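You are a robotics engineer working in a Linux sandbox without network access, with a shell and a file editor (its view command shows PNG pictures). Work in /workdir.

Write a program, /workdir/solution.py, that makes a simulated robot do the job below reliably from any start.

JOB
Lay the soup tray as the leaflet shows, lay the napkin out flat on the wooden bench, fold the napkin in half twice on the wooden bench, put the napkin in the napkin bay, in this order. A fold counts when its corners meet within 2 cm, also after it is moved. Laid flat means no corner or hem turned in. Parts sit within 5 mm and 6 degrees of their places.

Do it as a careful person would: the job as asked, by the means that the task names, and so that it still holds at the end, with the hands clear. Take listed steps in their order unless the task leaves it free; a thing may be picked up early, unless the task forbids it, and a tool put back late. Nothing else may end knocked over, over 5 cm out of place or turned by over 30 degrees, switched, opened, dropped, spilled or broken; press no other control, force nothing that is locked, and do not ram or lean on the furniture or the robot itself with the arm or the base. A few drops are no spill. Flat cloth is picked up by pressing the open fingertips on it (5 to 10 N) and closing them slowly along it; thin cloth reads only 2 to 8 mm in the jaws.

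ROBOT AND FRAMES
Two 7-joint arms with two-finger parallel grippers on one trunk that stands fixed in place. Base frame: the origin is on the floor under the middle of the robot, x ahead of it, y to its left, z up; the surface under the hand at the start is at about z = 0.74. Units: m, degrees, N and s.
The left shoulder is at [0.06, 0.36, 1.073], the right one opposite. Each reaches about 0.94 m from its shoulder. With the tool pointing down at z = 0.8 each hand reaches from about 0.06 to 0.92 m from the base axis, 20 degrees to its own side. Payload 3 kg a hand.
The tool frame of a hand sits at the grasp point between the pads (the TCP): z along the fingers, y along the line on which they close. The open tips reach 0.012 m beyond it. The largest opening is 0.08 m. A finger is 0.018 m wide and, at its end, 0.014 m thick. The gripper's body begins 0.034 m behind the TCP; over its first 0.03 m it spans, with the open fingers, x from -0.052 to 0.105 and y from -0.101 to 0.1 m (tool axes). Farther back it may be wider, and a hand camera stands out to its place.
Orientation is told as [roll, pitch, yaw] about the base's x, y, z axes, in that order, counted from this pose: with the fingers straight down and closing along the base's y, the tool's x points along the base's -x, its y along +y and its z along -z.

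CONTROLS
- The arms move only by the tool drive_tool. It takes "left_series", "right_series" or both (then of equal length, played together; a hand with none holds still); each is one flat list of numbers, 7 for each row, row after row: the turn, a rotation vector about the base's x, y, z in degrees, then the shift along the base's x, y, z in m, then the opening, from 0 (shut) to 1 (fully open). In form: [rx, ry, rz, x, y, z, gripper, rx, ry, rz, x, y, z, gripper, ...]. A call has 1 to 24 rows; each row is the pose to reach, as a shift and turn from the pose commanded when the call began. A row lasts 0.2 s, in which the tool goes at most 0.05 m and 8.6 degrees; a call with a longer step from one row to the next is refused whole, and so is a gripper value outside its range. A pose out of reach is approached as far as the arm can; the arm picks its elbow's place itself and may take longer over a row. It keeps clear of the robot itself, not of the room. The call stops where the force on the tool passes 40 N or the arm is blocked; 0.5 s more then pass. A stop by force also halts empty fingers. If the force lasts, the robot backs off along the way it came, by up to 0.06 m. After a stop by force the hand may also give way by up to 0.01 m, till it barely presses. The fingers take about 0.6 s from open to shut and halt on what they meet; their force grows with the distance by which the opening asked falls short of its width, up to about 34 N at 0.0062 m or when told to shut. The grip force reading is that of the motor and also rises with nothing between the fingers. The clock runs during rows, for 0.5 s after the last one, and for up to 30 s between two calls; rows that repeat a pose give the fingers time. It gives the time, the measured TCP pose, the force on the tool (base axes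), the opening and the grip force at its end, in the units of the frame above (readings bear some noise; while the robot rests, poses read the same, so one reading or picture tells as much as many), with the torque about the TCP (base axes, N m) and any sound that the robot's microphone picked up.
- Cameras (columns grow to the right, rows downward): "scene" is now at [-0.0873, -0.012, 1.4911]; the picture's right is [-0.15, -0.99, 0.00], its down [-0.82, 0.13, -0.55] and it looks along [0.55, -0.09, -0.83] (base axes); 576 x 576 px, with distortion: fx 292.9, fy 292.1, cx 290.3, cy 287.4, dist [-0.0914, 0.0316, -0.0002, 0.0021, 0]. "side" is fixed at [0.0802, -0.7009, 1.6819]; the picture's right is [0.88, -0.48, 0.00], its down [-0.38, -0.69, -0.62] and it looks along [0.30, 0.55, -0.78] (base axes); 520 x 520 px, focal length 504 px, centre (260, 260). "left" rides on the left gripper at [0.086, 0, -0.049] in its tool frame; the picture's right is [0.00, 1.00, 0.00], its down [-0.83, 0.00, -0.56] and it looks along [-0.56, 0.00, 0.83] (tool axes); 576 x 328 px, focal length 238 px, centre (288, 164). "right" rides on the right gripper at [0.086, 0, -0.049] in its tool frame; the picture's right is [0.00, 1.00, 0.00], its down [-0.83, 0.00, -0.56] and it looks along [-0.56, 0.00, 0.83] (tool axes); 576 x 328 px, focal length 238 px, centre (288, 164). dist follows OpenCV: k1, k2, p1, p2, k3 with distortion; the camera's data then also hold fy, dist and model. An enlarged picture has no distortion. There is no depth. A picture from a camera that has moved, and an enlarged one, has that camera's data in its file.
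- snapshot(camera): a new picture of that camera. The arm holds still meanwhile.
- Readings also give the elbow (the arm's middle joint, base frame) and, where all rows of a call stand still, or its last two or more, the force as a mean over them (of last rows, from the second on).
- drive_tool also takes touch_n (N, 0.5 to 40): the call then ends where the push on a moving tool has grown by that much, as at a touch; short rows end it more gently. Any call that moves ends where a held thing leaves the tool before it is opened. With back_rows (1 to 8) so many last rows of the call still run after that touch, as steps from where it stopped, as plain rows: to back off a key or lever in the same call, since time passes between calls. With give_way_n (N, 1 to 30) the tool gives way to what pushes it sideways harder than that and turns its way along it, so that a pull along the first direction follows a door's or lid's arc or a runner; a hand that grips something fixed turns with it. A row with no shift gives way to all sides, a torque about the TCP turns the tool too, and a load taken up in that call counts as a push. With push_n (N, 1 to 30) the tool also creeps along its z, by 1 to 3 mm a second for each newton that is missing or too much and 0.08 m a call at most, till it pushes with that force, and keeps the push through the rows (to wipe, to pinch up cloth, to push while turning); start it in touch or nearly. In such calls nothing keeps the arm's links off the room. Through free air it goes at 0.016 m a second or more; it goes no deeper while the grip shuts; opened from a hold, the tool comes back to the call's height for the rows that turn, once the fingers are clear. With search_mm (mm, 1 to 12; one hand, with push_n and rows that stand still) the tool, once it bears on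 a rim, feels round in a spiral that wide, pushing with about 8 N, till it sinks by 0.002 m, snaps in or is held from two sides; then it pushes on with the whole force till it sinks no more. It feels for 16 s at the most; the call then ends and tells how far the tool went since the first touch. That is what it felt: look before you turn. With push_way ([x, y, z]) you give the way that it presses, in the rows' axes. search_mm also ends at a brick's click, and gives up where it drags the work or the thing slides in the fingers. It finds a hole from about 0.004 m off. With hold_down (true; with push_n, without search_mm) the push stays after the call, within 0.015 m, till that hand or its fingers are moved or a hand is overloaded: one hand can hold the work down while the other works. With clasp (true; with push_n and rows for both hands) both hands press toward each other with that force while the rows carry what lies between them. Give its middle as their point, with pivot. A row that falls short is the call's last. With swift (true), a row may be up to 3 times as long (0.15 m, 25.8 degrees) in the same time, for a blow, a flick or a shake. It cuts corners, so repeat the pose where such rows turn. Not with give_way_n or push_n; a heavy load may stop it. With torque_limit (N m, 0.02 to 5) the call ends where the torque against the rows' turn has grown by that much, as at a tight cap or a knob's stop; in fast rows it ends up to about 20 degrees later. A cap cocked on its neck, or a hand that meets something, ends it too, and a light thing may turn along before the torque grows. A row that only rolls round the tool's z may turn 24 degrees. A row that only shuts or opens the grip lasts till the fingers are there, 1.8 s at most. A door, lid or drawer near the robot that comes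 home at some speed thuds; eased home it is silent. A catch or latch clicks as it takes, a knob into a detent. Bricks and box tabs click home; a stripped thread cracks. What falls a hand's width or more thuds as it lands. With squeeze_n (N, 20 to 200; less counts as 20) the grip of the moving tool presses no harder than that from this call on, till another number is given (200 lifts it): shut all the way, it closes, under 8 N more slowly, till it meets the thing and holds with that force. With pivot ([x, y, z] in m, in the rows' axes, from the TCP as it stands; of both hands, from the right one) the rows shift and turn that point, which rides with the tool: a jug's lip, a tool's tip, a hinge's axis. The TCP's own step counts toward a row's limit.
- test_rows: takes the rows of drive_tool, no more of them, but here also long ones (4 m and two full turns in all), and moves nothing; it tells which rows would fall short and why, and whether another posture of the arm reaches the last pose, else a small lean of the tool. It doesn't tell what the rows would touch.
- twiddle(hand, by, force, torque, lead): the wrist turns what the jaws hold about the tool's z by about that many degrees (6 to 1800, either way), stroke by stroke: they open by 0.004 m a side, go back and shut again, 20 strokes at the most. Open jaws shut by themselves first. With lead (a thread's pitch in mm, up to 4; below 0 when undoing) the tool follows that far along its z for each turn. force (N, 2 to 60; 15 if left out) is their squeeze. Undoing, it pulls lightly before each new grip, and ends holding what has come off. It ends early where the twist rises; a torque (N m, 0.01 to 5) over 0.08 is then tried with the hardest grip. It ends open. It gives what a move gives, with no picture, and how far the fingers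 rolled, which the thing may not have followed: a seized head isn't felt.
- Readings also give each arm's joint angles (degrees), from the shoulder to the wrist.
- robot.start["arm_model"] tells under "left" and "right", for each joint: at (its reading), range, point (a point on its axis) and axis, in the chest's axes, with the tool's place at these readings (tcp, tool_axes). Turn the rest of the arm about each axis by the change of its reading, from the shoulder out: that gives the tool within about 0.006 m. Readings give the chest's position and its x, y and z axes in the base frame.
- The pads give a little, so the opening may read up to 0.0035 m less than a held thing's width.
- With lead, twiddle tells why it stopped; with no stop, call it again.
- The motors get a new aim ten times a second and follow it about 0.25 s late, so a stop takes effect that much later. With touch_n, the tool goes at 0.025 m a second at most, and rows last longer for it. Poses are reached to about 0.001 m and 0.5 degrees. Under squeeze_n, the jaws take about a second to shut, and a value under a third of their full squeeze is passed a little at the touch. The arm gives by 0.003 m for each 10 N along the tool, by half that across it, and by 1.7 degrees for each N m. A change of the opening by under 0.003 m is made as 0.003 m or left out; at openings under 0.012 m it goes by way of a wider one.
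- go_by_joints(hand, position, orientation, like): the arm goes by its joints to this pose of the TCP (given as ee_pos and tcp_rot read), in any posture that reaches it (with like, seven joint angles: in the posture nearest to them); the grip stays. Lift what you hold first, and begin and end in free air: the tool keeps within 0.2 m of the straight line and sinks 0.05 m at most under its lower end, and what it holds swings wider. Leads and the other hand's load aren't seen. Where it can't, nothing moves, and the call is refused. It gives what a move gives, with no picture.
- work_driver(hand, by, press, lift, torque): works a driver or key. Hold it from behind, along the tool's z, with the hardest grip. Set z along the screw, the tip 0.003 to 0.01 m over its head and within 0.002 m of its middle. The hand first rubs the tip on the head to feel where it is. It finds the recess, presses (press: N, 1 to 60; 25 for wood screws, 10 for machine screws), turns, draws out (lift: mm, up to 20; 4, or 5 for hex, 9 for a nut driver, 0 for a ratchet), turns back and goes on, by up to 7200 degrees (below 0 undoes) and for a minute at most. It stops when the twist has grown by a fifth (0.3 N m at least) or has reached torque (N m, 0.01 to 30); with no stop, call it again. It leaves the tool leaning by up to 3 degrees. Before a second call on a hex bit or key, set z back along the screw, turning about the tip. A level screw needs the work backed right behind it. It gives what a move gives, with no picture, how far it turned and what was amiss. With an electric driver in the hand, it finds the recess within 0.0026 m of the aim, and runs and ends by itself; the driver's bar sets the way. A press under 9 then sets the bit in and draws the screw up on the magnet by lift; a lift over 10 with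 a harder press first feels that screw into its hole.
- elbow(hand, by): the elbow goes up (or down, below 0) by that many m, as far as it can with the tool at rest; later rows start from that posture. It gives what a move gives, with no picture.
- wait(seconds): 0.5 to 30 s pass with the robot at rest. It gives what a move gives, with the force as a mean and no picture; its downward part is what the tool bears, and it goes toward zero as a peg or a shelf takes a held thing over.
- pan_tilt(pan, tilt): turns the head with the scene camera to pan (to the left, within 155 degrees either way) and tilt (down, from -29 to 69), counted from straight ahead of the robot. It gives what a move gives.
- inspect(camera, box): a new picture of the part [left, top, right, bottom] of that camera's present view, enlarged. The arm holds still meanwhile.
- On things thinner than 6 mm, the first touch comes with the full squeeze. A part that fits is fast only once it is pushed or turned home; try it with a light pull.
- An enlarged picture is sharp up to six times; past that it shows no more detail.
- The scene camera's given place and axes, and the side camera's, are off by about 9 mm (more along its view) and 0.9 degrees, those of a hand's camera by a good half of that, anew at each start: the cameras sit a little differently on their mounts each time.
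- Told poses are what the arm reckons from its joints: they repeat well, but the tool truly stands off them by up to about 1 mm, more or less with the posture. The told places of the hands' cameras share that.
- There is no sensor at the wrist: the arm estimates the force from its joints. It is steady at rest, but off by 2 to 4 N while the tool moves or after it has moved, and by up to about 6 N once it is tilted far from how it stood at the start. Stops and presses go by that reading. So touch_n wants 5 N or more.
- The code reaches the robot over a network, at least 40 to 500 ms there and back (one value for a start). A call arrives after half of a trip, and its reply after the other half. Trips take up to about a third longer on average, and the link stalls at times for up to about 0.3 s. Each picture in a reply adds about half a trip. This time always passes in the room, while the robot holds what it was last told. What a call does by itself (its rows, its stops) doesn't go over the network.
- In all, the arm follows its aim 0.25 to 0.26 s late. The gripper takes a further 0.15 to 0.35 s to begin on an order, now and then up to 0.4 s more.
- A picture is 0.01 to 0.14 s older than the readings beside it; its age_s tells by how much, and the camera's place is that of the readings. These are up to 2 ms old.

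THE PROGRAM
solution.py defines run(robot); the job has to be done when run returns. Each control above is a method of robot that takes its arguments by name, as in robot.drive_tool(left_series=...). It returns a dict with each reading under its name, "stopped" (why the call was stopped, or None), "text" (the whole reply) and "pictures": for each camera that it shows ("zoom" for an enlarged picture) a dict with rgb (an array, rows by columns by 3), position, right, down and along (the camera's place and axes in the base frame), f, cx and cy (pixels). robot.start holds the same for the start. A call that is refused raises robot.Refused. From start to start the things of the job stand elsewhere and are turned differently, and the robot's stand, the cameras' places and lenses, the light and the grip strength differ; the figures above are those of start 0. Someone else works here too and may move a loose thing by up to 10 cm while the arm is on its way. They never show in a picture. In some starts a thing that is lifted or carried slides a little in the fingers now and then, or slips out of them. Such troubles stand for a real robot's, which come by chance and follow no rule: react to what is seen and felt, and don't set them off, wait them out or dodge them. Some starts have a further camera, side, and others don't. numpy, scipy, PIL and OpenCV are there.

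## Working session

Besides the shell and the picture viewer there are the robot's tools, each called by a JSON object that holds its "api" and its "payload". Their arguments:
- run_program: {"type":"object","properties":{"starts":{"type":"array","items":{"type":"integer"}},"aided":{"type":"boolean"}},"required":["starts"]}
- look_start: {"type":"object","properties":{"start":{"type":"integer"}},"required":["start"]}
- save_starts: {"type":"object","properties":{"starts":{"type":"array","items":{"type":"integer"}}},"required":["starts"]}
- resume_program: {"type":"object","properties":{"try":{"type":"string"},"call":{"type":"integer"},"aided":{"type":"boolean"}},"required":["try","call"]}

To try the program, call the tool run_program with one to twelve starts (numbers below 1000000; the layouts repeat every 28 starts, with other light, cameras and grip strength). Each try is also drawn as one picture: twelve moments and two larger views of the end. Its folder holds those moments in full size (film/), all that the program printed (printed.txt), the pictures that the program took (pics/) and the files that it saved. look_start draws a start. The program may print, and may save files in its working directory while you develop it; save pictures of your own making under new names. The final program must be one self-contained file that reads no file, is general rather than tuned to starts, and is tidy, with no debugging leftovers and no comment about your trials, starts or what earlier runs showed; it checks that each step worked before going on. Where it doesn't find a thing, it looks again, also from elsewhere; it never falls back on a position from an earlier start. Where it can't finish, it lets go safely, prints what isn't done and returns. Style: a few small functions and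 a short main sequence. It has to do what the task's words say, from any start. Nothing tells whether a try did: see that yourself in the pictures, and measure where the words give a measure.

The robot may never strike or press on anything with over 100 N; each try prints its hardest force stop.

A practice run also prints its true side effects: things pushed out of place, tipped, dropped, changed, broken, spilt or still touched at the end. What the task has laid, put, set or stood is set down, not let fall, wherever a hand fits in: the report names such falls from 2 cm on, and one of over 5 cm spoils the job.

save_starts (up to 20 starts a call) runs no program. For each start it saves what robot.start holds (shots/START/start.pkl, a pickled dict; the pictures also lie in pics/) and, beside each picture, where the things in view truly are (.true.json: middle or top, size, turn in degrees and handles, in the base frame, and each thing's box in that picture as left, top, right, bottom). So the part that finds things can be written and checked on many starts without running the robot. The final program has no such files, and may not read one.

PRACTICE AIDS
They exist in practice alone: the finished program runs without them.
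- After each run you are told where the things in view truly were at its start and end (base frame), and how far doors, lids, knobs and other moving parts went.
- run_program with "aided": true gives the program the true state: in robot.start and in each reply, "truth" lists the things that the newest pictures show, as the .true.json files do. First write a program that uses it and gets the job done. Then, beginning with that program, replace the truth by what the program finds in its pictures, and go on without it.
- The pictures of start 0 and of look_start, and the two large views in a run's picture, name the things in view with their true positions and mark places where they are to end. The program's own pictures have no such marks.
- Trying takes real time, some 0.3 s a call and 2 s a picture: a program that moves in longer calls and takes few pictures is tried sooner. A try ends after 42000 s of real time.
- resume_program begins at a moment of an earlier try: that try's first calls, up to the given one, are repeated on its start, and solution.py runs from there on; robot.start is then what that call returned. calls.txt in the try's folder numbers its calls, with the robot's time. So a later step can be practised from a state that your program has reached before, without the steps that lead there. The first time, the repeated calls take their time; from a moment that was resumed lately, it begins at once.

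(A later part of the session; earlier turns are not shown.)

{"api": "run_program", "payload": {"starts": [2,4,6,8,9,10,11,14,16,17,18,19], "aided": true}}

```text
start 2: the program ran to its end; ended at 683 s after 361 calls; force stops 0; side effects: none; picture: runs/072_start2/film.png
truly, at the start (base frame, m): soup tray middle [0.454, -0.131, 0.751], turned -90.0 degrees; straw bowl stand middle [0.386, -0.369, 0.762], turned -91.0 degrees; clay soup bowl middle [0.362, -0.5, 0.781], turned 9.0 degrees; soup bowl lid middle [0.499, -0.456, 0.771], turned -91.0 degrees; sauce dish middle [0.632, -0.421, 0.767], turned -91.0 degrees; sauce dish middle [0.598, -0.49, 0.767], turned 99.0 degrees; sauce dish middle [0.475, -0.571, 0.763], turned -171.0 degrees; cork coaster middle [0.493, -0.351, 0.757], turned -91.0 degrees; red clay tumbler middle [0.577, -0.353, 0.786], turned -91.0 degrees; salt shaker middle [0.714, -0.437, 0.769], turned 73.0 degrees; napkin middle [0.806, 0.385, 0.757], its own corners [[0.781, 0.355, 0.741], [0.749, 0.398, 0.771], [0.765, 0.471, 0.751], [0.897, 0.318, 0.741]], 29% lying open; wooden bench top [0.68, -0.1, 0.74], turned -90.0 degrees; napkin bay top [0.407, -0.069, 0.746], turned -90.0 degrees; tray leaflet middle [0.765, 0.02, 0.873], turned -96.0 degrees; table ware board middle [0.497, -0.438, 0.745], turned -91.0 degrees
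truly, at the end (base frame, m): soup tray middle [0.454, -0.131, 0.751], turned -90.0 degrees; straw bowl stand middle [0.386, -0.369, 0.762], turned -91.0 degrees; clay soup bowl middle [0.362, -0.5, 0.781], turned 9.0 degrees; soup bowl lid middle [0.499, -0.456, 0.771], turned -91.0 degrees; sauce dish middle [0.632, -0.421, 0.767], turned -91.0 degrees; sauce dish middle [0.598, -0.49, 0.767], turned 99.0 degrees; sauce dish middle [0.475, -0.571, 0.763], turned -171.0 degrees; cork coaster middle [0.493, -0.351, 0.757], turned -91.0 degrees; red clay tumbler middle [0.577, -0.353, 0.786], turned -91.0 degrees; salt shaker middle [0.714, -0.437, 0.769], turned 73.0 degrees; napkin middle [0.415, -0.064, 0.755], its own corners [[0.479, 0.011, 0.747], [0.427, -0.002, 0.747], [0.481, 0.01, 0.757], [0.485, 0.011, 0.747]], 25% lying open; wooden bench top [0.68, -0.1, 0.74], turned -90.0 degrees; napkin bay top [0.407, -0.069, 0.746], turned -90.0 degrees; tray leaflet middle [0.765, 0.02, 0.873], turned -96.0 degrees; table ware board middle [0.497, -0.438, 0.745], turned -91.0 degrees

start 4: the program ran to its end; ended at 763 s after 366 calls; force stops 0; side effects: none; picture: runs/072_start4/film.png
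truly, at the start (base frame, m): soup tray middle [0.407, -0.07, 0.751], turned -90.0 degrees; straw bowl stand middle [0.328, -0.379, 0.762], turned -90.0 degrees; clay soup bowl middle [0.306, -0.55, 0.781], turned -68.0 degrees; soup bowl lid middle [0.443, -0.463, 0.771], turned -90.0 degrees; sauce dish middle [0.556, -0.407, 0.767], turned 140.0 degrees; sauce dish middle [0.575, -0.515, 0.767], turned -90.0 degrees; sauce dish middle [0.447, -0.589, 0.757], turned -46.0 degrees; cork coaster middle [0.434, -0.359, 0.757], turned -90.0 degrees; red clay tumbler middle [0.669, -0.376, 0.776], turned 114.0 degrees; salt shaker middle [0.671, -0.511, 0.769], turned -133.0 degrees; napkin middle [0.813, 0.383, 0.757], its own corners [[0.787, 0.36, 0.741], [0.762, 0.388, 0.758], [0.759, 0.452, 0.742], [0.905, 0.324, 0.741]], 28% lying open; wooden bench top [0.63, -0.1, 0.74], turned -90.0 degrees; napkin bay top [0.361, -0.008, 0.746], turned -90.0 degrees; tray leaflet middle [0.731, -0.099, 0.873], turned -91.0 degrees; table ware board middle [0.44, -0.445, 0.745], turned -90.0 degrees
truly, at the end (base frame, m): soup tray middle [0.407, -0.07, 0.751], turned -90.0 degrees; straw bowl stand middle [0.328, -0.379, 0.762], turned -90.0 degrees; clay soup bowl middle [0.306, -0.55, 0.781], turned -68.0 degrees; soup bowl lid middle [0.443, -0.463, 0.771], turned -90.0 degrees; sauce dish middle [0.556, -0.407, 0.767], turned 140.0 degrees; sauce dish middle [0.575, -0.515, 0.767], turned -90.0 degrees; sauce dish middle [0.447, -0.589, 0.757], turned -46.0 degrees; cork coaster middle [0.434, -0.359, 0.757], turned -90.0 degrees; red clay tumbler middle [0.669, -0.376, 0.776], turned 114.0 degrees; salt shaker middle [0.671, -0.511, 0.769], turned -133.0 degrees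; napkin middle [0.369, -0.016, 0.758], its own corners [[0.437, 0.044, 0.747], [0.409, -0.043, 0.748], [0.428, 0.072, 0.747], [0.434, 0.058, 0.748]], 24% lying open; wooden bench top [0.63, -0.1, 0.74], turned -90.0 degrees; napkin bay top [0.361, -0.008, 0.746], turned -90.0 degrees; table ware board middle [0.44, -0.445, 0.745], turned -90.0 degrees; tray leaflet middle [0.732, -0.101, 0.873], turned -91.0 degrees; yellow t-shirt middle [0.769, -0.635, 0.775], its own corners (two of the hem, then the upper outer ends) [[0.688, -0.63, 0.742], [0.764, -0.612, 0.741], [0.785, -0.733, 0.741], [0.708, -0.562, 0.743]], the middle of its top edge [0.861, -0.687, 0.742], 17% lying open

start 6: the program ran to its end; ended at 633 s after 317 calls; force stops 0; side effects: none; picture: runs/072_start6/film.png
truly, at the start (base frame, m): soup tray middle [0.454, -0.077, 0.751], turned -97.0 degrees; straw bowl stand middle [0.269, -0.413, 0.762], turned -96.0 degrees; clay soup bowl middle [0.304, -0.546, 0.781], turned -171.0 degrees; soup bowl lid middle [0.432, -0.456, 0.771], turned -88.0 degrees; sauce dish middle [0.563, -0.413, 0.767], turned -88.0 degrees; sauce dish middle [0.541, -0.547, 0.767], turned -50.0 degrees; sauce dish middle [0.429, -0.552, 0.767], turned -81.0 degrees; cork coaster middle [0.42, -0.352, 0.757], turned -88.0 degrees; red clay tumbler middle [0.504, -0.349, 0.786], turned -88.0 degrees; salt shaker middle [0.664, -0.412, 0.769], turned 148.0 degrees; napkin middle [0.834, 0.411, 0.758], its own corners [[0.805, 0.379, 0.741], [0.777, 0.456, 0.78], [0.783, 0.482, 0.741], [0.909, 0.354, 0.741]], 26% lying open; wooden bench top [0.63, -0.1, 0.74], turned -90.0 degrees; napkin bay top [0.414, -0.01, 0.746], turned -97.0 degrees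; tray leaflet middle [0.785, -0.052, 0.873], turned -101.0 degrees; table ware board middle [0.429, -0.438, 0.745], turned -88.0 degrees
truly, at the end (base frame, m): soup tray middle [0.454, -0.077, 0.751], turned -97.0 degrees; straw bowl stand middle [0.269, -0.413, 0.762], turned -96.0 degrees; clay soup bowl middle [0.304, -0.546, 0.781], turned -171.0 degrees; soup bowl lid middle [0.432, -0.456, 0.771], turned -88.0 degrees; sauce dish middle [0.563, -0.413, 0.767], turned -88.0 degrees; sauce dish middle [0.541, -0.547, 0.767], turned -50.0 degrees; sauce dish middle [0.429, -0.552, 0.767], turned -81.0 degrees; cork coaster middle [0.42, -0.352, 0.757], turned -88.0 degrees; red clay tumbler middle [0.504, -0.349, 0.786], turned -88.0 degrees; salt shaker middle [0.664, -0.412, 0.769], turned 148.0 degrees; napkin middle [0.55, 0.326, 0.742], its own corners [[0.617, 0.12, 0.741], [0.395, 0.262, 0.745], [0.485, 0.509, 0.754], [0.741, 0.391, 0.748]], 93% lying open; wooden bench top [0.63, -0.1, 0.74], turned -90.0 degrees; napkin bay top [0.414, -0.01, 0.746], turned -97.0 degrees; table ware board middle [0.429, -0.438, 0.745], turned -88.0 degrees

start 8: the program ran to its end; ended at 629 s after 279 calls; force stops 0; side effects: none; picture: runs/072_start8/film.png
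truly, at the start (base frame, m): soup tray middle [0.478, -0.122, 0.751], turned -167.0 degrees; straw bowl stand middle [0.329, -0.405, 0.762], turned -114.0 degrees; clay soup bowl middle [0.34, -0.584, 0.781], turned -5.0 degrees; soup bowl lid middle [0.498, -0.514, 0.771], turned -88.0 degrees; sauce dish middle [0.628, -0.471, 0.767], turned -88.0 degrees; sauce dish middle [0.628, -0.597, 0.767], turned -100.0 degrees; sauce dish middle [0.501, -0.641, 0.757], turned -31.0 degrees; cork coaster middle [0.485, -0.411, 0.757], turned -88.0 degrees; red clay tumbler middle [0.731, -0.447, 0.776], turned -75.0 degrees; salt shaker middle [0.707, -0.519, 0.769], turned 130.0 degrees; napkin middle [0.857, 0.318, 0.756], its own corners [[0.837, 0.279, 0.741], [0.77, 0.302, 0.751], [0.793, 0.372, 0.743], [0.972, 0.29, 0.741]], 32% lying open; wooden bench top [0.68, -0.15, 0.74], turned -90.0 degrees; napkin bay top [0.528, -0.062, 0.746], turned -167.0 degrees; table ware board middle [0.494, -0.497, 0.745], turned -88.0 degrees; tray leaflet middle [0.835, -0.112, 0.873], turned -94.0 degrees
truly, at the end (base frame, m): soup tray middle [0.478, -0.122, 0.751], turned -167.0 degrees; straw bowl stand middle [0.329, -0.405, 0.762], turned -114.0 degrees; clay soup bowl middle [0.34, -0.584, 0.781], turned -5.0 degrees; soup bowl lid middle [0.498, -0.514, 0.771], turned -88.0 degrees; sauce dish middle [0.628, -0.471, 0.767], turned -88.0 degrees; sauce dish middle [0.628, -0.597, 0.767], turned -100.0 degrees; sauce dish middle [0.501, -0.641, 0.757], turned -31.0 degrees; cork coaster middle [0.485, -0.411, 0.757], turned -88.0 degrees; red clay tumbler middle [0.731, -0.447, 0.776], turned -75.0 degrees; salt shaker middle [0.707, -0.519, 0.769], turned 130.0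 degrees; napkin middle [0.616, 0.29, 0.743], its own corners [[0.612, 0.08, 0.741], [0.441, 0.272, 0.741], [0.614, 0.504, 0.749], [0.821, 0.297, 0.748]], 93% lying open; wooden bench top [0.68, -0.15, 0.74], turned -90.0 degrees; napkin bay top [0.528, -0.062, 0.746], turned -167.0 degrees; table ware board middle [0.494, -0.497, 0.745], turned -88.0 degrees

start 9: the program ran to its end; ended at 841 s after 382 calls; force stops 0; side effects: none; picture: runs/072_start9/film.png
truly, at the start (base frame, m): soup tray middle [0.44, -0.137, 0.751], turned -97.0 degrees; straw bowl stand middle [0.312, -0.435, 0.762], turned -87.0 degrees; clay soup bowl middle [0.31, -0.578, 0.781], turned 7.0 degrees; soup bowl lid middle [0.43, -0.513, 0.771], turned -87.0 degrees; sauce dish middle [0.676, -0.409, 0.757], turned -25.0 degrees; sauce dish middle [0.565, -0.559, 0.767], turned -87.0 degrees; sauce dish middle [0.527, -0.636, 0.757], turned 91.0 degrees; cork coaster middle [0.413, -0.392, 0.757], turned 9.0 degrees; red clay tumbler middle [0.5, -0.406, 0.786], turned -87.0 degrees; salt shaker middle [0.652, -0.532, 0.769], turned -150.0 degrees; napkin middle [0.764, 0.347, 0.755], its own corners [[0.748, 0.305, 0.741], [0.681, 0.322, 0.751], [0.699, 0.392, 0.759], [0.873, 0.307, 0.741]], 29% lying open; wooden bench top [0.63, -0.15, 0.74], turned -90.0 degrees; napkin bay top [0.401, -0.069, 0.746], turned -97.0 degrees; tray leaflet middle [0.75, -0.097, 0.873], turned -83.0 degrees; table ware board middle [0.427, -0.495, 0.745], turned -87.0 degrees
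truly, at the end (base frame, m): soup tray middle [0.44, -0.137, 0.751], turned -97.0 degrees; straw bowl stand middle [0.312, -0.435, 0.762], turned -87.0 degrees; clay soup bowl middle [0.31, -0.578, 0.781], turned 7.0 degrees; soup bowl lid middle [0.43, -0.513, 0.771], turned -87.0 degrees; sauce dish middle [0.676, -0.409, 0.757], turned -25.0 degrees; sauce dish middle [0.565, -0.559, 0.767], turned -87.0 degrees; sauce dish middle [0.527, -0.636, 0.757], turned 91.0 degrees; cork coaster middle [0.413, -0.392, 0.757], turned 9.0 degrees; red clay tumbler middle [0.5, -0.406, 0.786], turned -87.0 degrees; salt shaker middle [0.652, -0.532, 0.769], turned -150.0 degrees; napkin middle [0.397, -0.025, 0.757], its own corners [[0.363, 0.068, 0.753], [0.359, 0.062, 0.758], [0.38, 0.07, 0.751], [0.372, 0.039, 0.764]], 23% lying open; wooden bench top [0.63, -0.15, 0.74], turned -90.0 degrees; napkin bay top [0.401, -0.069, 0.746], turned -97.0 degrees; table ware board middle [0.427, -0.495, 0.745], turned -87.0 degrees; tray leaflet middle [0.75, -0.097, 0.873], turned -83.0 degrees; yellow t-shirt middle [0.769, -0.685, 0.775], its own corners (two of the hem, then the upper outer ends) [[0.689, -0.68, 0.742], [0.764, -0.662, 0.741], [0.786, -0.783, 0.741], [0.709, -0.612, 0.743]], the middle of its top edge [0.861, -0.737, 0.742], 17% lying open

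start 10: the program ran to its end; ended at 632 s after 285 calls; force stops 0; side effects: none; picture: runs/072_start10/film.png
truly, at the start (base frame, m): soup tray middle [0.431, -0.054, 0.751], turned -79.0 degrees; straw bowl stand middle [0.289, -0.376, 0.762], turned 167.0 degrees; clay soup bowl middle [0.295, -0.586, 0.777], turned -36.0 degrees; soup bowl lid middle [0.443, -0.463, 0.771], turned -90.0 degrees; sauce dish middle [0.619, -0.403, 0.763], turned 99.0 degrees; sauce dish middle [0.548, -0.487, 0.767], turned -67.0 degrees; sauce dish middle [0.487, -0.58, 0.762], turned 51.0 degrees; cork coaster middle [0.434, -0.359, 0.757], turned -90.0 degrees; red clay tumbler middle [0.518, -0.359, 0.786], turned -90.0 degrees; salt shaker middle [0.658, -0.477, 0.769], turned 71.0 degrees; napkin middle [0.823, 0.378, 0.753], its own corners [[0.784, 0.352, 0.741], [0.755, 0.427, 0.741], [0.836, 0.528, 0.741], [0.9, 0.28, 0.741]], 38% lying open; wooden bench top [0.63, -0.1, 0.74], turned -90.0 degrees; napkin bay top [0.372, -0.002, 0.746], turned -79.0 degrees; tray leaflet middle [0.762, -0.066, 0.873], turned -82.0 degrees; table ware board middle [0.44, -0.445, 0.745], turned -90.0 degrees
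truly, at the end (base frame, m): soup tray middle [0.431, -0.054, 0.751], turned -79.0 degrees; straw bowl stand middle [0.289, -0.376, 0.762], turned 167.0 degrees; clay soup bowl middle [0.295, -0.586, 0.777], turned -36.0 degrees; soup bowl lid middle [0.443, -0.463, 0.771], turned -90.0 degrees; sauce dish middle [0.619, -0.403, 0.763], turned 99.0 degrees; sauce dish middle [0.548, -0.487, 0.767], turned -67.0 degrees; sauce dish middle [0.487, -0.58, 0.762], turned 51.0 degrees; cork coaster middle [0.434, -0.359, 0.757], turned -90.0 degrees; red clay tumbler middle [0.518, -0.359, 0.786], turned -90.0 degrees; salt shaker middle [0.658, -0.477, 0.769], turned 71.0 degrees; napkin middle [0.46, 0.341, 0.75], its own corners [[0.344, 0.45, 0.747], [0.429, 0.255, 0.742], [0.606, 0.224, 0.741], [0.465, 0.417, 0.749]], 47% lying open; wooden bench top [0.63, -0.1, 0.74], turned -90.0 degrees; napkin bay top [0.372, -0.002, 0.746], turned -79.0 degrees; table ware board middle [0.44, -0.445, 0.745], turned -90.0 degrees; tray leaflet middle [0.762, -0.066, 0.873], turned -82.0 degrees

start 11: the program ran to its end; ended at 607 s after 297 calls; force stops 0; side effects: none; picture: runs/072_start11/film.png
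truly, at the start (base frame, m): soup tray middle [0.439, 0.071, 0.751], turned -75.0 degrees; straw bowl stand middle [0.305, -0.295, 0.762], turned -86.0 degrees; clay soup bowl middle [0.296, -0.448, 0.781], turned -156.0 degrees; soup bowl lid middle [0.425, -0.371, 0.771], turned -86.0 degrees; sauce dish middle [0.566, -0.275, 0.767], turned 21.0 degrees; sauce dish middle [0.56, -0.415, 0.767], turned -86.0 degrees; sauce dish middle [0.553, -0.487, 0.757], turned 91.0 degrees; cork coaster middle [0.409, -0.268, 0.757], turned -86.0 degrees; red clay tumbler middle [0.489, -0.255, 0.786], turned 1.0 degrees; salt shaker middle [0.648, -0.347, 0.769], turned -42.0 degrees; napkin middle [0.774, 0.465, 0.754], its own corners [[0.736, 0.44, 0.741], [0.692, 0.497, 0.753], [0.79, 0.607, 0.741], [0.866, 0.376, 0.741]], 37% lying open; wooden bench top [0.63, 0.0, 0.74], turned -90.0 degrees; napkin bay top [0.377, 0.119, 0.746], turned -75.0 degrees; tray leaflet middle [0.778, 0.003, 0.873], turned -88.0 degrees; table ware board middle [0.421, -0.354, 0.745], turned -86.0 degrees
truly, at the end (base frame, m): soup tray middle [0.439, 0.071, 0.751], turned -75.0 degrees; straw bowl stand middle [0.305, -0.295, 0.762], turned -86.0 degrees; clay soup bowl middle [0.296, -0.448, 0.781], turned -156.0 degrees; soup bowl lid middle [0.425, -0.371, 0.771], turned -86.0 degrees; sauce dish middle [0.566, -0.275, 0.767], turned 21.0 degrees; sauce dish middle [0.56, -0.415, 0.767], turned -86.0 degrees; sauce dish middle [0.553, -0.487, 0.757], turned 91.0 degrees; cork coaster middle [0.409, -0.268, 0.757], turned -86.0 degrees; red clay tumbler middle [0.489, -0.255, 0.786], turned 1.0 degrees; salt shaker middle [0.648, -0.347, 0.769], turned -42.0 degrees; napkin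 middle [0.463, 0.471, 0.752], its own corners [[0.35, 0.4, 0.741], [0.469, 0.598, 0.741], [0.504, 0.499, 0.741], [0.448, 0.323, 0.747]], 36% lying open; wooden bench top [0.63, 0.0, 0.74], turned -90.0 degrees; napkin bay top [0.377, 0.119, 0.746], turned -75.0 degrees; table ware board middle [0.421, -0.354, 0.745], turned -86.0 degrees

start 14: the program ran to its end; ended at 645 s after 302 calls; force stops 0; side effects: none; picture: runs/072_start14/film.png
truly, at the start (base frame, m): soup tray middle [0.488, -0.162, 0.751], turned -99.0 degrees; straw bowl stand middle [0.378, -0.429, 0.762], turned -90.0 degrees; clay soup bowl middle [0.344, -0.572, 0.781], turned 51.0 degrees; soup bowl lid middle [0.493, -0.513, 0.771], turned -90.0 degrees; sauce dish middle [0.716, -0.427, 0.757], turned -102.0 degrees; sauce dish middle [0.625, -0.565, 0.767], turned -90.0 degrees; sauce dish middle [0.548, -0.585, 0.767], turned -90.0 degrees; cork coaster middle [0.484, -0.409, 0.757], turned -90.0 degrees; red clay tumbler middle [0.703, -0.531, 0.776], turned 116.0 degrees; salt shaker middle [0.597, -0.393, 0.779], turned 103.0 degrees; napkin middle [0.826, 0.364, 0.756], its own corners [[0.802, 0.331, 0.74], [0.752, 0.38, 0.745], [0.781, 0.405, 0.763], [0.92, 0.303, 0.741]], 29% lying open; wooden bench top [0.68, -0.15, 0.74], turned -90.0 degrees; napkin bay top [0.45, -0.093, 0.746], turned -99.0 degrees; table ware board middle [0.49, -0.495, 0.745], turned -90.0 degrees; tray leaflet middle [0.809, -0.105, 0.873], turned -84.0 degrees
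truly, at the end (base frame, m): soup tray middle [0.488, -0.162, 0.751], turned -99.0 degrees; straw bowl stand middle [0.378, -0.429, 0.762], turned -90.0 degrees; clay soup bowl middle [0.344, -0.572, 0.781], turned 51.0 degrees; soup bowl lid middle [0.493, -0.513, 0.771], turned -90.0 degrees; sauce dish middle [0.716, -0.427, 0.757], turned -102.0 degrees; sauce dish middle [0.625, -0.565, 0.767], turned -90.0 degrees; sauce dish middle [0.548, -0.585, 0.767], turned -90.0 degrees; cork coaster middle [0.484, -0.409, 0.757], turned -90.0 degrees; red clay tumbler middle [0.703, -0.531, 0.776], turned 116.0 degrees; salt shaker middle [0.597, -0.393, 0.779], turned 103.0 degrees; napkin middle [0.447, -0.087, 0.754], its own corners [[0.41, 0.007, 0.747], [0.418, -0.002, 0.748], [0.398, -0.001, 0.748], [0.405, -0.001, 0.748]], 24% lying open; wooden bench top [0.68, -0.15, 0.74], turned -90.0 degrees; napkin bay top [0.45, -0.093, 0.746], turned -99.0 degrees; table ware board middle [0.49, -0.495, 0.745], turned -90.0 degrees; tray leaflet middle [0.809, -0.105, 0.873], turned -84.0 degrees

start 16: the program ran to its end; ended at 603 s after 254 calls; force stops 0; side effects: none; picture: runs/072_start16/film.png
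truly, at the start (base frame, m): soup tray middle [0.485, -0.08, 0.751], turned -89.0 degrees; straw bowl stand middle [0.359, -0.337, 0.762], turned 108.0 degrees; clay soup bowl middle [0.343, -0.487, 0.781], turned -89.0 degrees; soup bowl lid middle [0.493, -0.413, 0.771], turned -90.0 degrees; sauce dish middle [0.625, -0.375, 0.767], turned -90.0 degrees; sauce dish middle [0.625, -0.465, 0.767], turned -90.0 degrees; sauce dish middle [0.548, -0.485, 0.767], turned -90.0 degrees; cork coaster middle [0.512, -0.302, 0.757], turned 81.0 degrees; red clay tumbler middle [0.587, -0.295, 0.786], turned -88.0 degrees; salt shaker middle [0.721, -0.371, 0.769], turned 175.0 degrees; napkin middle [0.835, 0.449, 0.758], its own corners [[0.805, 0.414, 0.741], [0.781, 0.473, 0.786], [0.78, 0.499, 0.749], [0.905, 0.384, 0.741]], 26% lying open; wooden bench top [0.68, -0.05, 0.74], turned -90.0 degrees; napkin bay top [0.437, -0.019, 0.746], turned -89.0 degrees; tray leaflet middle [0.808, -0.026, 0.873], turned -83.0 degrees; table ware board middle [0.49, -0.395, 0.745], turned -90.0 degrees
truly, at the end (base frame, m): soup tray middle [0.485, -0.08, 0.751], turned -89.0 degrees; straw bowl stand middle [0.359, -0.337, 0.762], turned 108.0 degrees; clay soup bowl middle [0.343, -0.487, 0.781], turned -89.0 degrees; soup bowl lid middle [0.493, -0.413, 0.771], turned -90.0 degrees; sauce dish middle [0.625, -0.375, 0.767], turned -90.0 degrees; sauce dish middle [0.625, -0.465, 0.767], turned -90.0 degrees; sauce dish middle [0.548, -0.485, 0.767], turned -90.0 degrees; cork coaster middle [0.512, -0.302, 0.757], turned 81.0 degrees; red clay tumbler middle [0.587, -0.295, 0.786], turned -88.0 degrees; salt shaker middle [0.721, -0.371, 0.769], turned 175.0 degrees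; napkin middle [0.49, 0.342, 0.75], its own corners [[0.425, 0.2, 0.753], [0.509, 0.325, 0.741], [0.563, 0.428, 0.754], [0.379, 0.302, 0.764]], 40% lying open; wooden bench top [0.68, -0.05, 0.74], turned -90.0 degrees; napkin bay top [0.437, -0.019, 0.746], turned -89.0 degrees; table ware board middle [0.49, -0.395, 0.745], turned -90.0 degrees

start 17: the program ran to its end; ended at 650 s after 311 calls; force stops 0; side effects: none; picture: runs/072_start17/film.png
truly, at the start (base frame, m): soup tray middle [0.415, -0.021, 0.751], turned -96.0 degrees; straw bowl stand middle [0.328, -0.379, 0.762], turned -90.0 degrees; clay soup bowl middle [0.332, -0.507, 0.781], turned -90.0 degrees; soup bowl lid middle [0.443, -0.463, 0.771], turned -90.0 degrees; sauce dish middle [0.541, -0.429, 0.767], turned 9.0 degrees; sauce dish middle [0.575, -0.515, 0.767], turned -90.0 degrees; sauce dish middle [0.428, -0.588, 0.757], turned -6.0 degrees; cork coaster middle [0.434, -0.359, 0.757], turned -90.0 degrees; red clay tumbler middle [0.518, -0.359, 0.786], turned -90.0 degrees; salt shaker middle [0.638, -0.493, 0.769], turned -58.0 degrees; napkin middle [0.823, 0.398, 0.756], its own corners [[0.785, 0.377, 0.741], [0.76, 0.442, 0.743], [0.857, 0.534, 0.741], [0.87, 0.298, 0.741]], 34% lying open; wooden bench top [0.63, -0.1, 0.74], turned -90.0 degrees; napkin bay top [0.374, 0.045, 0.746], turned -96.0 degrees; tray leaflet middle [0.779, -0.047, 0.873], turned -97.0 degrees; table ware board middle [0.44, -0.445, 0.745], turned -90.0 degrees
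truly, at the end (base frame, m): soup tray middle [0.415, -0.021, 0.751], turned -96.0 degrees; straw bowl stand middle [0.328, -0.379, 0.762], turned -90.0 degrees; clay soup bowl middle [0.332, -0.507, 0.781], turned -90.0 degrees; soup bowl lid middle [0.443, -0.463, 0.771], turned -90.0 degrees; sauce dish middle [0.541, -0.429, 0.767], turned 9.0 degrees; sauce dish middle [0.575, -0.515, 0.767], turned -90.0 degrees; sauce dish middle [0.428, -0.588, 0.757], turned -6.0 degrees; cork coaster middle [0.434, -0.359, 0.757], turned -90.0 degrees; red clay tumbler middle [0.518, -0.359, 0.786], turned -90.0 degrees; salt shaker middle [0.638, -0.493, 0.769], turned -58.0 degrees; napkin middle [0.558, 0.34, 0.742], its own corners [[0.579, 0.128, 0.742], [0.745, 0.365, 0.74], [0.527, 0.548, 0.741], [0.364, 0.303, 0.741]], 92% lying open; wooden bench top [0.63, -0.1, 0.74], turned -90.0 degrees; napkin bay top [0.374, 0.045, 0.746], turned -96.0 degrees; table ware board middle [0.44, -0.445, 0.745], turned -90.0 degrees

start 18: the program ran to its end; ended at 467 s after 217 calls; force stops 0; side effects: none; picture: runs/072_start18/film.png
truly, at the start (base frame, m): soup tray middle [0.432, -0.034, 0.751], turned -179.0 degrees; straw bowl stand middle [0.328, -0.379, 0.762], turned -90.0 degrees; clay soup bowl middle [0.289, -0.595, 0.776], turned -143.0 degrees; soup bowl lid middle [0.443, -0.463, 0.771], turned -90.0 degrees; sauce dish middle [0.629, -0.43, 0.757], turned -17.0 degrees; sauce dish middle [0.554, -0.464, 0.767], turned -180.0 degrees; sauce dish middle [0.462, -0.587, 0.757], turned -13.0 degrees; cork coaster middle [0.43, -0.34, 0.757], turned 94.0 degrees; red clay tumbler middle [0.509, -0.339, 0.786], turned -2.0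 degrees; salt shaker middle [0.635, -0.353, 0.769], turned -138.0 degrees; napkin middle [0.806, 0.356, 0.754], its own corners [[0.769, 0.331, 0.74], [0.716, 0.378, 0.761], [0.8, 0.514, 0.741], [0.916, 0.277, 0.741]], 40% lying open; wooden bench top [0.63, -0.1, 0.74], turned -90.0 degrees; napkin bay top [0.492, 0.014, 0.746], turned -179.0 degrees; tray leaflet middle [0.76, -0.019, 0.873], turned -96.0 degrees; table ware board middle [0.44, -0.445, 0.745], turned -90.0 degrees
truly, at the end (base frame, m): soup tray middle [0.432, -0.034, 0.751], turned -179.0 degrees; straw bowl stand middle [0.328, -0.379, 0.762], turned -90.0 degrees; clay soup bowl middle [0.289, -0.595, 0.776], turned -143.0 degrees; soup bowl lid middle [0.443, -0.463, 0.771], turned -90.0 degrees; sauce dish middle [0.629, -0.43, 0.757], turned -17.0 degrees; sauce dish middle [0.554, -0.464, 0.767], turned -180.0 degrees; sauce dish middle [0.462, -0.587, 0.757], turned -13.0 degrees; cork coaster middle [0.43, -0.34, 0.757], turned 94.0 degrees; red clay tumbler middle [0.509, -0.339, 0.786], turned -2.0 degrees; salt shaker middle [0.635, -0.353, 0.769], turned -138.0 degrees; napkin middle [0.499, 0.021, 0.753], its own corners [[0.577, 0.063, 0.747], [0.549, 0.102, 0.748], [0.555, 0.103, 0.748], [0.557, 0.104, 0.747]], 25% lying open; wooden bench top [0.63, -0.1, 0.74], turned -90.0 degrees; napkin bay top [0.492, 0.014, 0.746], turned -179.0 degrees; tray leaflet middle [0.76, -0.019, 0.873], turned -96.0 degrees; table ware board middle [0.44, -0.445, 0.745], turned -90.0 degrees; yellow t-shirt middle [0.769, -0.635, 0.775], its own corners (two of the hem, then the upper outer ends) [[0.688, -0.63, 0.742], [0.764, -0.612, 0.741], [0.785, -0.733, 0.741], [0.708, -0.562, 0.743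]], the middle of its top edge [0.861, -0.687, 0.742], 17% lying open

start 19: the program ran to its end; ended at 605 s after 293 calls; force stops 0; side effects: none; picture: runs/072_start19/film.png
truly, at the start (base frame, m): soup tray middle [0.486, -0.167, 0.751], turned -96.0 degrees; straw bowl stand middle [0.378, -0.479, 0.762], turned -90.0 degrees; clay soup bowl middle [0.343, -0.62, 0.781], turned -61.0 degrees; soup bowl lid middle [0.493, -0.563, 0.771], turned -90.0 degrees; sauce dish middle [0.625, -0.525, 0.767], turned -90.0 degrees; sauce dish middle [0.625, -0.615, 0.767], turned -90.0 degrees; sauce dish middle [0.538, -0.678, 0.763], turned -104.0 degrees; cork coaster middle [0.484, -0.459, 0.757], turned -90.0 degrees; red clay tumbler middle [0.725, -0.538, 0.776], turned 67.0 degrees; salt shaker middle [0.585, -0.457, 0.779], turned 75.0 degrees; napkin middle [0.79, 0.3, 0.753], its own corners [[0.752, 0.263, 0.74], [0.698, 0.312, 0.741], [0.783, 0.457, 0.741], [0.885, 0.218, 0.741]], 40% lying open; wooden bench top [0.68, -0.2, 0.74], turned -90.0 degrees; napkin bay top [0.446, -0.1, 0.746], turned -96.0 degrees; tray leaflet middle [0.788, -0.267, 0.873], turned -91.0 degrees; table ware board middle [0.49, -0.545, 0.745], turned -90.0 degrees
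truly, at the end (base frame, m): soup tray middle [0.486, -0.167, 0.751], turned -96.0 degrees; straw bowl stand middle [0.378, -0.479, 0.762], turned -90.0 degrees; clay soup bowl middle [0.343, -0.62, 0.781], turned -61.0 degrees; soup bowl lid middle [0.493, -0.563, 0.771], turned -90.0 degrees; sauce dish middle [0.625, -0.525, 0.767], turned -90.0 degrees; sauce dish middle [0.625, -0.615, 0.767], turned -90.0 degrees; sauce dish middle [0.538, -0.678, 0.763], turned -104.0 degrees; cork coaster middle [0.484, -0.459, 0.757], turned -90.0 degrees; red clay tumbler middle [0.725, -0.538, 0.776], turned 67.0 degrees; salt shaker middle [0.585, -0.457, 0.779], turned 75.0 degrees; napkin middle [0.657, 0.239, 0.742], its own corners [[0.668, 0.042, 0.741], [0.84, 0.275, 0.742], [0.64, 0.448, 0.741], [0.456, 0.214, 0.741]], 87% lying open; wooden bench top [0.68, -0.2, 0.74], turned -90.0 degrees; napkin bay top [0.446, -0.1, 0.746], turned -96.0 degrees
```

```bash
cd /workdir && cat tools/seq.py && python tools/seq.py 072
```

```text
import sys,re,glob
for d in sorted(glob.glob('/workdir/runs/%s_start*'%sys.argv[1]),key=lambda d:int(d.split('start')[-1])):
    out=[]
    try: L=open(d+'/log.txt').read().splitlines()
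    except: continue
    for l in L:
        if l.startswith(' sheet'):
            m=re.search(r'v(\d+) share ([\d.]+) whole (\d)',l)
            s='v%s:%.2f'%(m[1],float(m[2]))
            if out and out[-1].startswith('v'): out[-1]=s
            else: out.append(s)
        elif l.startswith('choice') and 'None' not in l:
            m=re.search(r'choice ([\d.]+) \(\(\[(\S+) (\S+)\] (\S+) (\S+) (\S+)\) \((.*?)\)',l)
            out.append('2H(sc%.2f L%d s%s w%d c%d'%(float(m[1]),float(m[4]),m[5],2000*float(m[6]),len(m[7].split())))
        elif l.startswith('lay ') and out[-1].startswith('2H'):
            m=re.search(r'lay \(\[(\S+) (\S+)\] (\S+)',l); out[-1]+=' >L%d)'%float(m[3])
        elif l.startswith('by one'): out.append('1H')
        elif l.startswith('TROUBLE'): out.append('!'+{'carried':'carry','napkin':'miss','even':'uneven','down':'down'}.get(l.split()[-1],l[8:40]) if 'cannot get' not in l else '!get')
        elif l.startswith('STAGE'): out.append('**S%s %s %s'%(l.split()[1],l.split()[2],l.split(' d ')[-1].split(' K')[0].replace(' ','')))
        elif l.startswith(('DONE','CRASH')): out.append(l[:5])
    print(d.split('_')[-1],' '.join(out))
start2 v11:0.30 1H v12:0.47 2H(sc0.27 L54 s1 w251 c0 v14:0.42 2H(sc0.18 L15 s-1 w157 c1 !carry v15:0.31 2H(sc0.08 L56 s-1 w124 c0 !miss v16:0.33 1H v17:0.34 2H(sc0.20 L63 s-1 w179 c0 v18:0.62 2H(sc0.34 L-2 s-1 w249 c2 v19:0.96 2H(sc0.24 L63 s-1 w278 c2 v20:0.86 2H(sc0.44 L63 s1 w279 c2 !miss v21:0.88 2H(sc0.44 L63 s1 w275 c2 !miss v22:0.89 2H(sc0.44 L63 s1 w275 c2 !miss v23:0.89 2H(sc0.33 L64 s1 w238 c1 !miss v24:0.95 **S0 t=545 [282,292,279,297,415,398] v29:0.51 **S1 t=593 [5,294,14,304,298,300] v31:0.27 **S2 t=634 [5,16,17,6,15,7] v33:0.26 **S3 t=683 [54,56,11,6,10,59] DONE
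start4 v11:0.29 1H v12:0.39 2H(sc0.17 L59 s-1 w168 c0 v14:0.43 2H(sc0.28 L50 s1 w187 c1 v15:0.74 2H(sc0.41 L26 s-1 w243 c2 !miss v16:0.75 2H(sc0.40 L27 s-1 w239 c2 !miss v17:0.76 2H(sc0.40 L26 s-1 w240 c2 v18:0.86 2H(sc0.35 L49 s1 w236 c2 v19:0.85 2H(sc0.31 L-3 s-1 w276 c2 !miss v20:0.86 2H(sc0.32 L-3 s-1 w276 c2 v21:0.93 2H(sc0.44 L48 s1 w279 c2 v22:0.97 2H(sc0.41 L73 s-1 w275 c2 v23:1.01 **S0 t=609 [306,298,293,301,426,421] v28:0.51 **S1 t=661 [288,77,292,21,297,289] v30:0.26 **S2 t=708 [67,76,3,7,10,73] v32:0.26 **S3 t=763 [91,117,15,14,29,104] DONE
start6 v11:0.28 1H v12:0.34 2H(sc0.10 L57 s-1 w174 c0 v13:0.33 2H(sc0.14 L92 s-1 w166 c1 v14:0.43 2H(sc0.16 L-4 s-1 w162 c0 !carry v15:0.26 1H v16:0.32 2H(sc0.27 L47 s1 w180 c1 v17:0.56 2H(sc0.36 L42 s-1 w204 c2 v18:0.86 2H(sc0.29 L78 s1 w263 c2 v19:0.94 2H(sc0.34 L54 s-1 w252 c1 v20:0.85 2H(sc0.26 L48 s1 w250 c0 v21:0.96 2H(sc0.34 L59 s-1 w250 c1 v22:0.79 2H(sc0.28 L64 s1 w257 c1 v23:0.95
start8 v11:0.33 1H v12:0.36 2H(sc0.14 L0 s-1 w156 c0 !carry v13:0.30 1H v14:0.33 2H(sc0.09 L69 s-1 w119 c1 v15:0.32 1H v16:0.27 1H v17:0.57 2H(sc0.28 L3 s-1 w210 c1 !carry v18:0.27 2H(sc0.06 L42 s1 w220 c0 v19:0.74 2H(sc0.42 L35 s-1 w255 c2 !miss v20:0.74 2H(sc0.41 L33 s-1 w255 c2 !miss v21:0.75 2H(sc0.41 L32 s-1 w253 c2 v22:0.84 2H(sc0.43 L58 s1 w266 c2 v23:0.95
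start9 v11:0.28 1H v12:0.34 1H v13:0.38 2H(sc0.12 L22 s-1 w172 c1 !miss v14:0.40 2H(sc0.12 L23 s-1 w150 c0 !miss v15:0.40 2H(sc0.21 L23 s-1 w167 c1 v16:0.68 2H(sc0.35 L8 s-1 w264 c1 v17:0.90 2H(sc0.43 L37 s1 w276 c2 v18:0.99 2H(sc0.40 L50 s-1 w274 c2 v19:0.87 2H(sc0.44 L35 s1 w280 c2 v20:0.95 2H(sc0.44 L42 s-1 w278 c2 v21:0.87 2H(sc0.44 L41 s1 w276 c2 v22:0.97 **S0 t=657 [279,300,292,298,413,414] v27:0.49 **S1 t=721 [5,294,34,289,295,288] v29:0.26 **S2 t=772 [5,17,34,37,15,33] v31:0.25 **S3 t=830 [9,24,35,32,17,27] !the napkin is not in its bay v33:0.24
start10 v11:0.37 1H !carry v12:0.38 1H v13:0.46 2H(sc0.31 L70 s-1 w221 c1 !miss v14:0.45 2H(sc0.31 L73 s-1 w219 c1 !miss v15:0.45 2H(sc0.24 L73 s-1 w221 c0 !miss v16:0.44 2H(sc0.20 L75 s-1 w180 c0 v17:0.66 2H(sc0.08 L67 s1 w162 c1 v18:0.80 2H(sc0.14 L65 s1 w166 c1 v19:0.87 2H(sc0.17 L69 s1 w208 c1 v20:0.86 2H(sc0.21 L71 s-1 w214 c1 !carry v21:0.28 2H(sc0.12 L68 s-1 w203 c1 !carry v22:0.24 2H(sc0.13 L80 s-1 w156 c0 v23:0.46
start11 v11:0.36 1H v12:0.33 1H v13:0.34 1H v14:0.29 1H v15:0.31 1H v16:0.28 1H v17:0.40 1H v18:0.37 1H v19:0.41 1H v20:0.32 1H v21:0.31 1H v22:0.21 1H v23:0.24 1H v24:0.31 1H v25:0.24 1H v26:0.37 1H v27:0.35
start14 v11:0.27 1H !carry v15:0.23 1H v16:0.28 2H(sc0.20 L61 s-1 w126 c1 v17:0.40 2H(sc0.22 L12 s-1 w134 c1 v18:0.65 2H(sc0.22 L14 s-1 w199 c0 v19:0.77 2H(sc0.32 L4 s-1 w245 c1 v20:0.98 2H(sc0.43 L41 s1 w270 c2 v21:0.83 2H(sc0.44 L49 s-1 w276 c2 v22:0.99 **S0 t=491 [304,289,296,302,427,414] v27:0.50 **S1 t=547 [22,290,12,304,311,283] v29:0.26 **S2 t=590 [17,22,12,5,6,12] v31:0.25 **S3 t=644 [12,20,7,9,14,13] DONE
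start16 v11:0.27 1H v12:0.26 1H v13:0.41 2H(sc0.28 L43 s1 w215 c1 v14:0.42 2H(sc0.27 L33 s-1 w180 c1 !carry v15:0.28 1H v16:0.36 2H(sc0.06 L63 s1 w143 c0 v17:0.50 1H v18:0.44 2H(sc0.11 L13 s-1 w138 c1 v19:0.45 1H !miss v20:0.44 1H v21:0.24 1H v22:0.39 2H(sc0.18 L40 s1 w163 c0 !miss v23:0.41
start17 v11:0.32 1H v12:0.28 1H v13:0.47 2H(sc0.29 L36 s1 w211 c1 !miss v14:0.48 2H(sc0.30 L35 s1 w226 c1 v15:0.78 2H(sc0.25 L71 s-1 w173 c1 v16:0.89 2H(sc0.13 L94 s-1 w194 c1 v17:0.87 2H(sc0.41 L2 s-1 w276 c2 v18:0.91 2H(sc0.43 L62 s1 w269 c2 v19:1.01 2H(sc0.43 L60 s-1 w277 c2 v20:0.90 2H(sc0.43 L62 s1 w278 c2 v21:1.00 2H(sc0.43 L60 s-1 w275 c2 v22:0.85 2H(sc0.44 L75 s1 w275 c2 v23:0.93
start18 v11:0.38 1H v12:0.52 2H(sc0.30 L75 s-1 w206 c1 v13:0.81 2H(sc0.31 L1 s-1 w243 c1 v14:0.98 2H(sc0.43 L60 s1 w276 c2 !miss v15:0.99 2H(sc0.40 L61 s1 w275 c2 !miss v16:0.98 **S0 t=303 [292,302,303,291,424,417] v21:0.51 **S1 t=363 [293,15,300,32,308,285] v23:0.26 **S2 t=408 [42,10,4,37,38,14] v25:0.26 **S3 t=466 [48,6,2,46,46,8] DONE
start19 v11:0.38 1H !miss v12:0.39 1H v13:0.45 2H(sc0.28 L69 s-1 w187 c1 v15:0.83 2H(sc0.29 L13 s-1 w199 c1 v16:0.97 2H(sc0.35 L5 s-1 w273 c1 v17:0.94 2H(sc0.43 L47 s1 w271 c2 v18:0.88 2H(sc0.44 L55 s-1 w275 c2 v19:0.93 2H(sc0.43 L56 s1 w264 c2 v20:0.86 2H(sc0.43 L57 s-1 w265 c2 v21:0.91 2H(sc0.41 L55 s1 w269 c2 v22:0.89 2H(sc0.42 L61 s-1 w268 c2 v23:0.88
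```

```bash
cd /workdir && cat dev/sv2.py && python dev/sv2.py 330 072_start17:17 072_start17:18 072_start17:19 072_start17:20 072_start17:21 072_start17:22 072_start17:23 072_start19:17 072_start19:18 072_start19:19 072_start19:20 072_start19:21 072_start19:22 072_start19:23 072_start9:19 072_start9:20 && grep -h "variant\|flat?\|OFF\|taut" runs/072_start17/log.txt | tail -40
```

```text
"""sv2.py size run:view ..."""
import sys
_a=sys.argv; sys.argv=['x']
exec(open('/workdir/dev/sheets.py').read())
ims=[];labs=[]
for t in _a[2:]:
    run,n=t.split(':'); d=[d for d in sheets(run) if d['n']==int(n)][0]
    sh=Sheet(getview(run,d['n']),d['mid'],BENCH+.001)
    ims.append(cv2.resize(show(sh,0.42,d['K'],d['grip']),(int(_a[1]),)*2,interpolation=cv2.INTER_AREA)); labs.append('%s v%d %.2f %s'%(run.split('start')[1],d['n'],d['share'],d['txt']))
mont(ims,'/workdir/view/a.png',max(1,1700//int(_a[1])),1,labs)
taut 0.1133 0.01557 True
variant 0 0.006 0.1284
  OFF (((-9 -48 21)) ((-5 -6 0)))
  OFF (((-8 -46 20)) ((-3 -10 0)))
taut 0.08668 0.01696 True
variant 0 0.006 0.0978
  OFF (((-55 -57 5)) ((10 6 1)))
  OFF (((-52 -52 4)) ((11 1 1)))
taut 0.09717 0.001495 True
variant 0 0.006 0.095
  OFF (((-48 -48 1)) ((-7 9 0)))
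  OFF (((-47 -44 1)) ((-7 5 0)))
taut 0.138 0.003517 True
variant 0.02 0.006 0.1405
  OFF (((-24 -16 0)) ((-33 1 1)))
  OFF (((-24 -13 0)) ((-32 -3 1)))
flat? 0.9113 [0.2983 0.2633 0.3014 0.2839] [0.0045 0.0069 0.0076 0.0044] 0.963
taut 0.1347 0.008549 True
variant 0 0 0.1416
  OFF (((5 5 0)) ((7 0 0)))
flat? 1.006 [0.2971 0.2965 0.306 0.3022] [0.006 0.0097 0.0049 0.0047] 0.9957
taut 0.1389 0.003637 True
variant 0.02 0 0.1416
  OFF (((-30 -16 0)) ((-29 4 3)))
flat? 0.9013 [0.2915 0.258 0.3098 0.2803] [0.0011 0.0086 0.0055 0.0067] 0.9892
taut 0.139 0.005227 True
variant 0 0.006 0.1428
  OFF (((7 1 0)) ((4 -1 0)))
  OFF (((7 1 0)) ((5 -1 0)))
flat? 1.003 [0.2955 0.2973 0.3057 0.3024] [0.0061 0.0119 0.0046 0.0042] 0.9972
taut 0.1377 0.004792 True
variant 0.02 0.006 0.1415
  OFF (((-27 -16 0)) ((11 6 1)))
  OFF (((-25 -12 0)) ((12 1 1)))
taut 0.1377 0.006799 True
variant 0 0 0.1431
  OFF (((6 1 0)) ((23 15 1)))
flat? 0.9326 [0.3007 0.2902 0.3052 0.2631] [0.0033 0.0112 0.0108 0.0022] 0.7873
```

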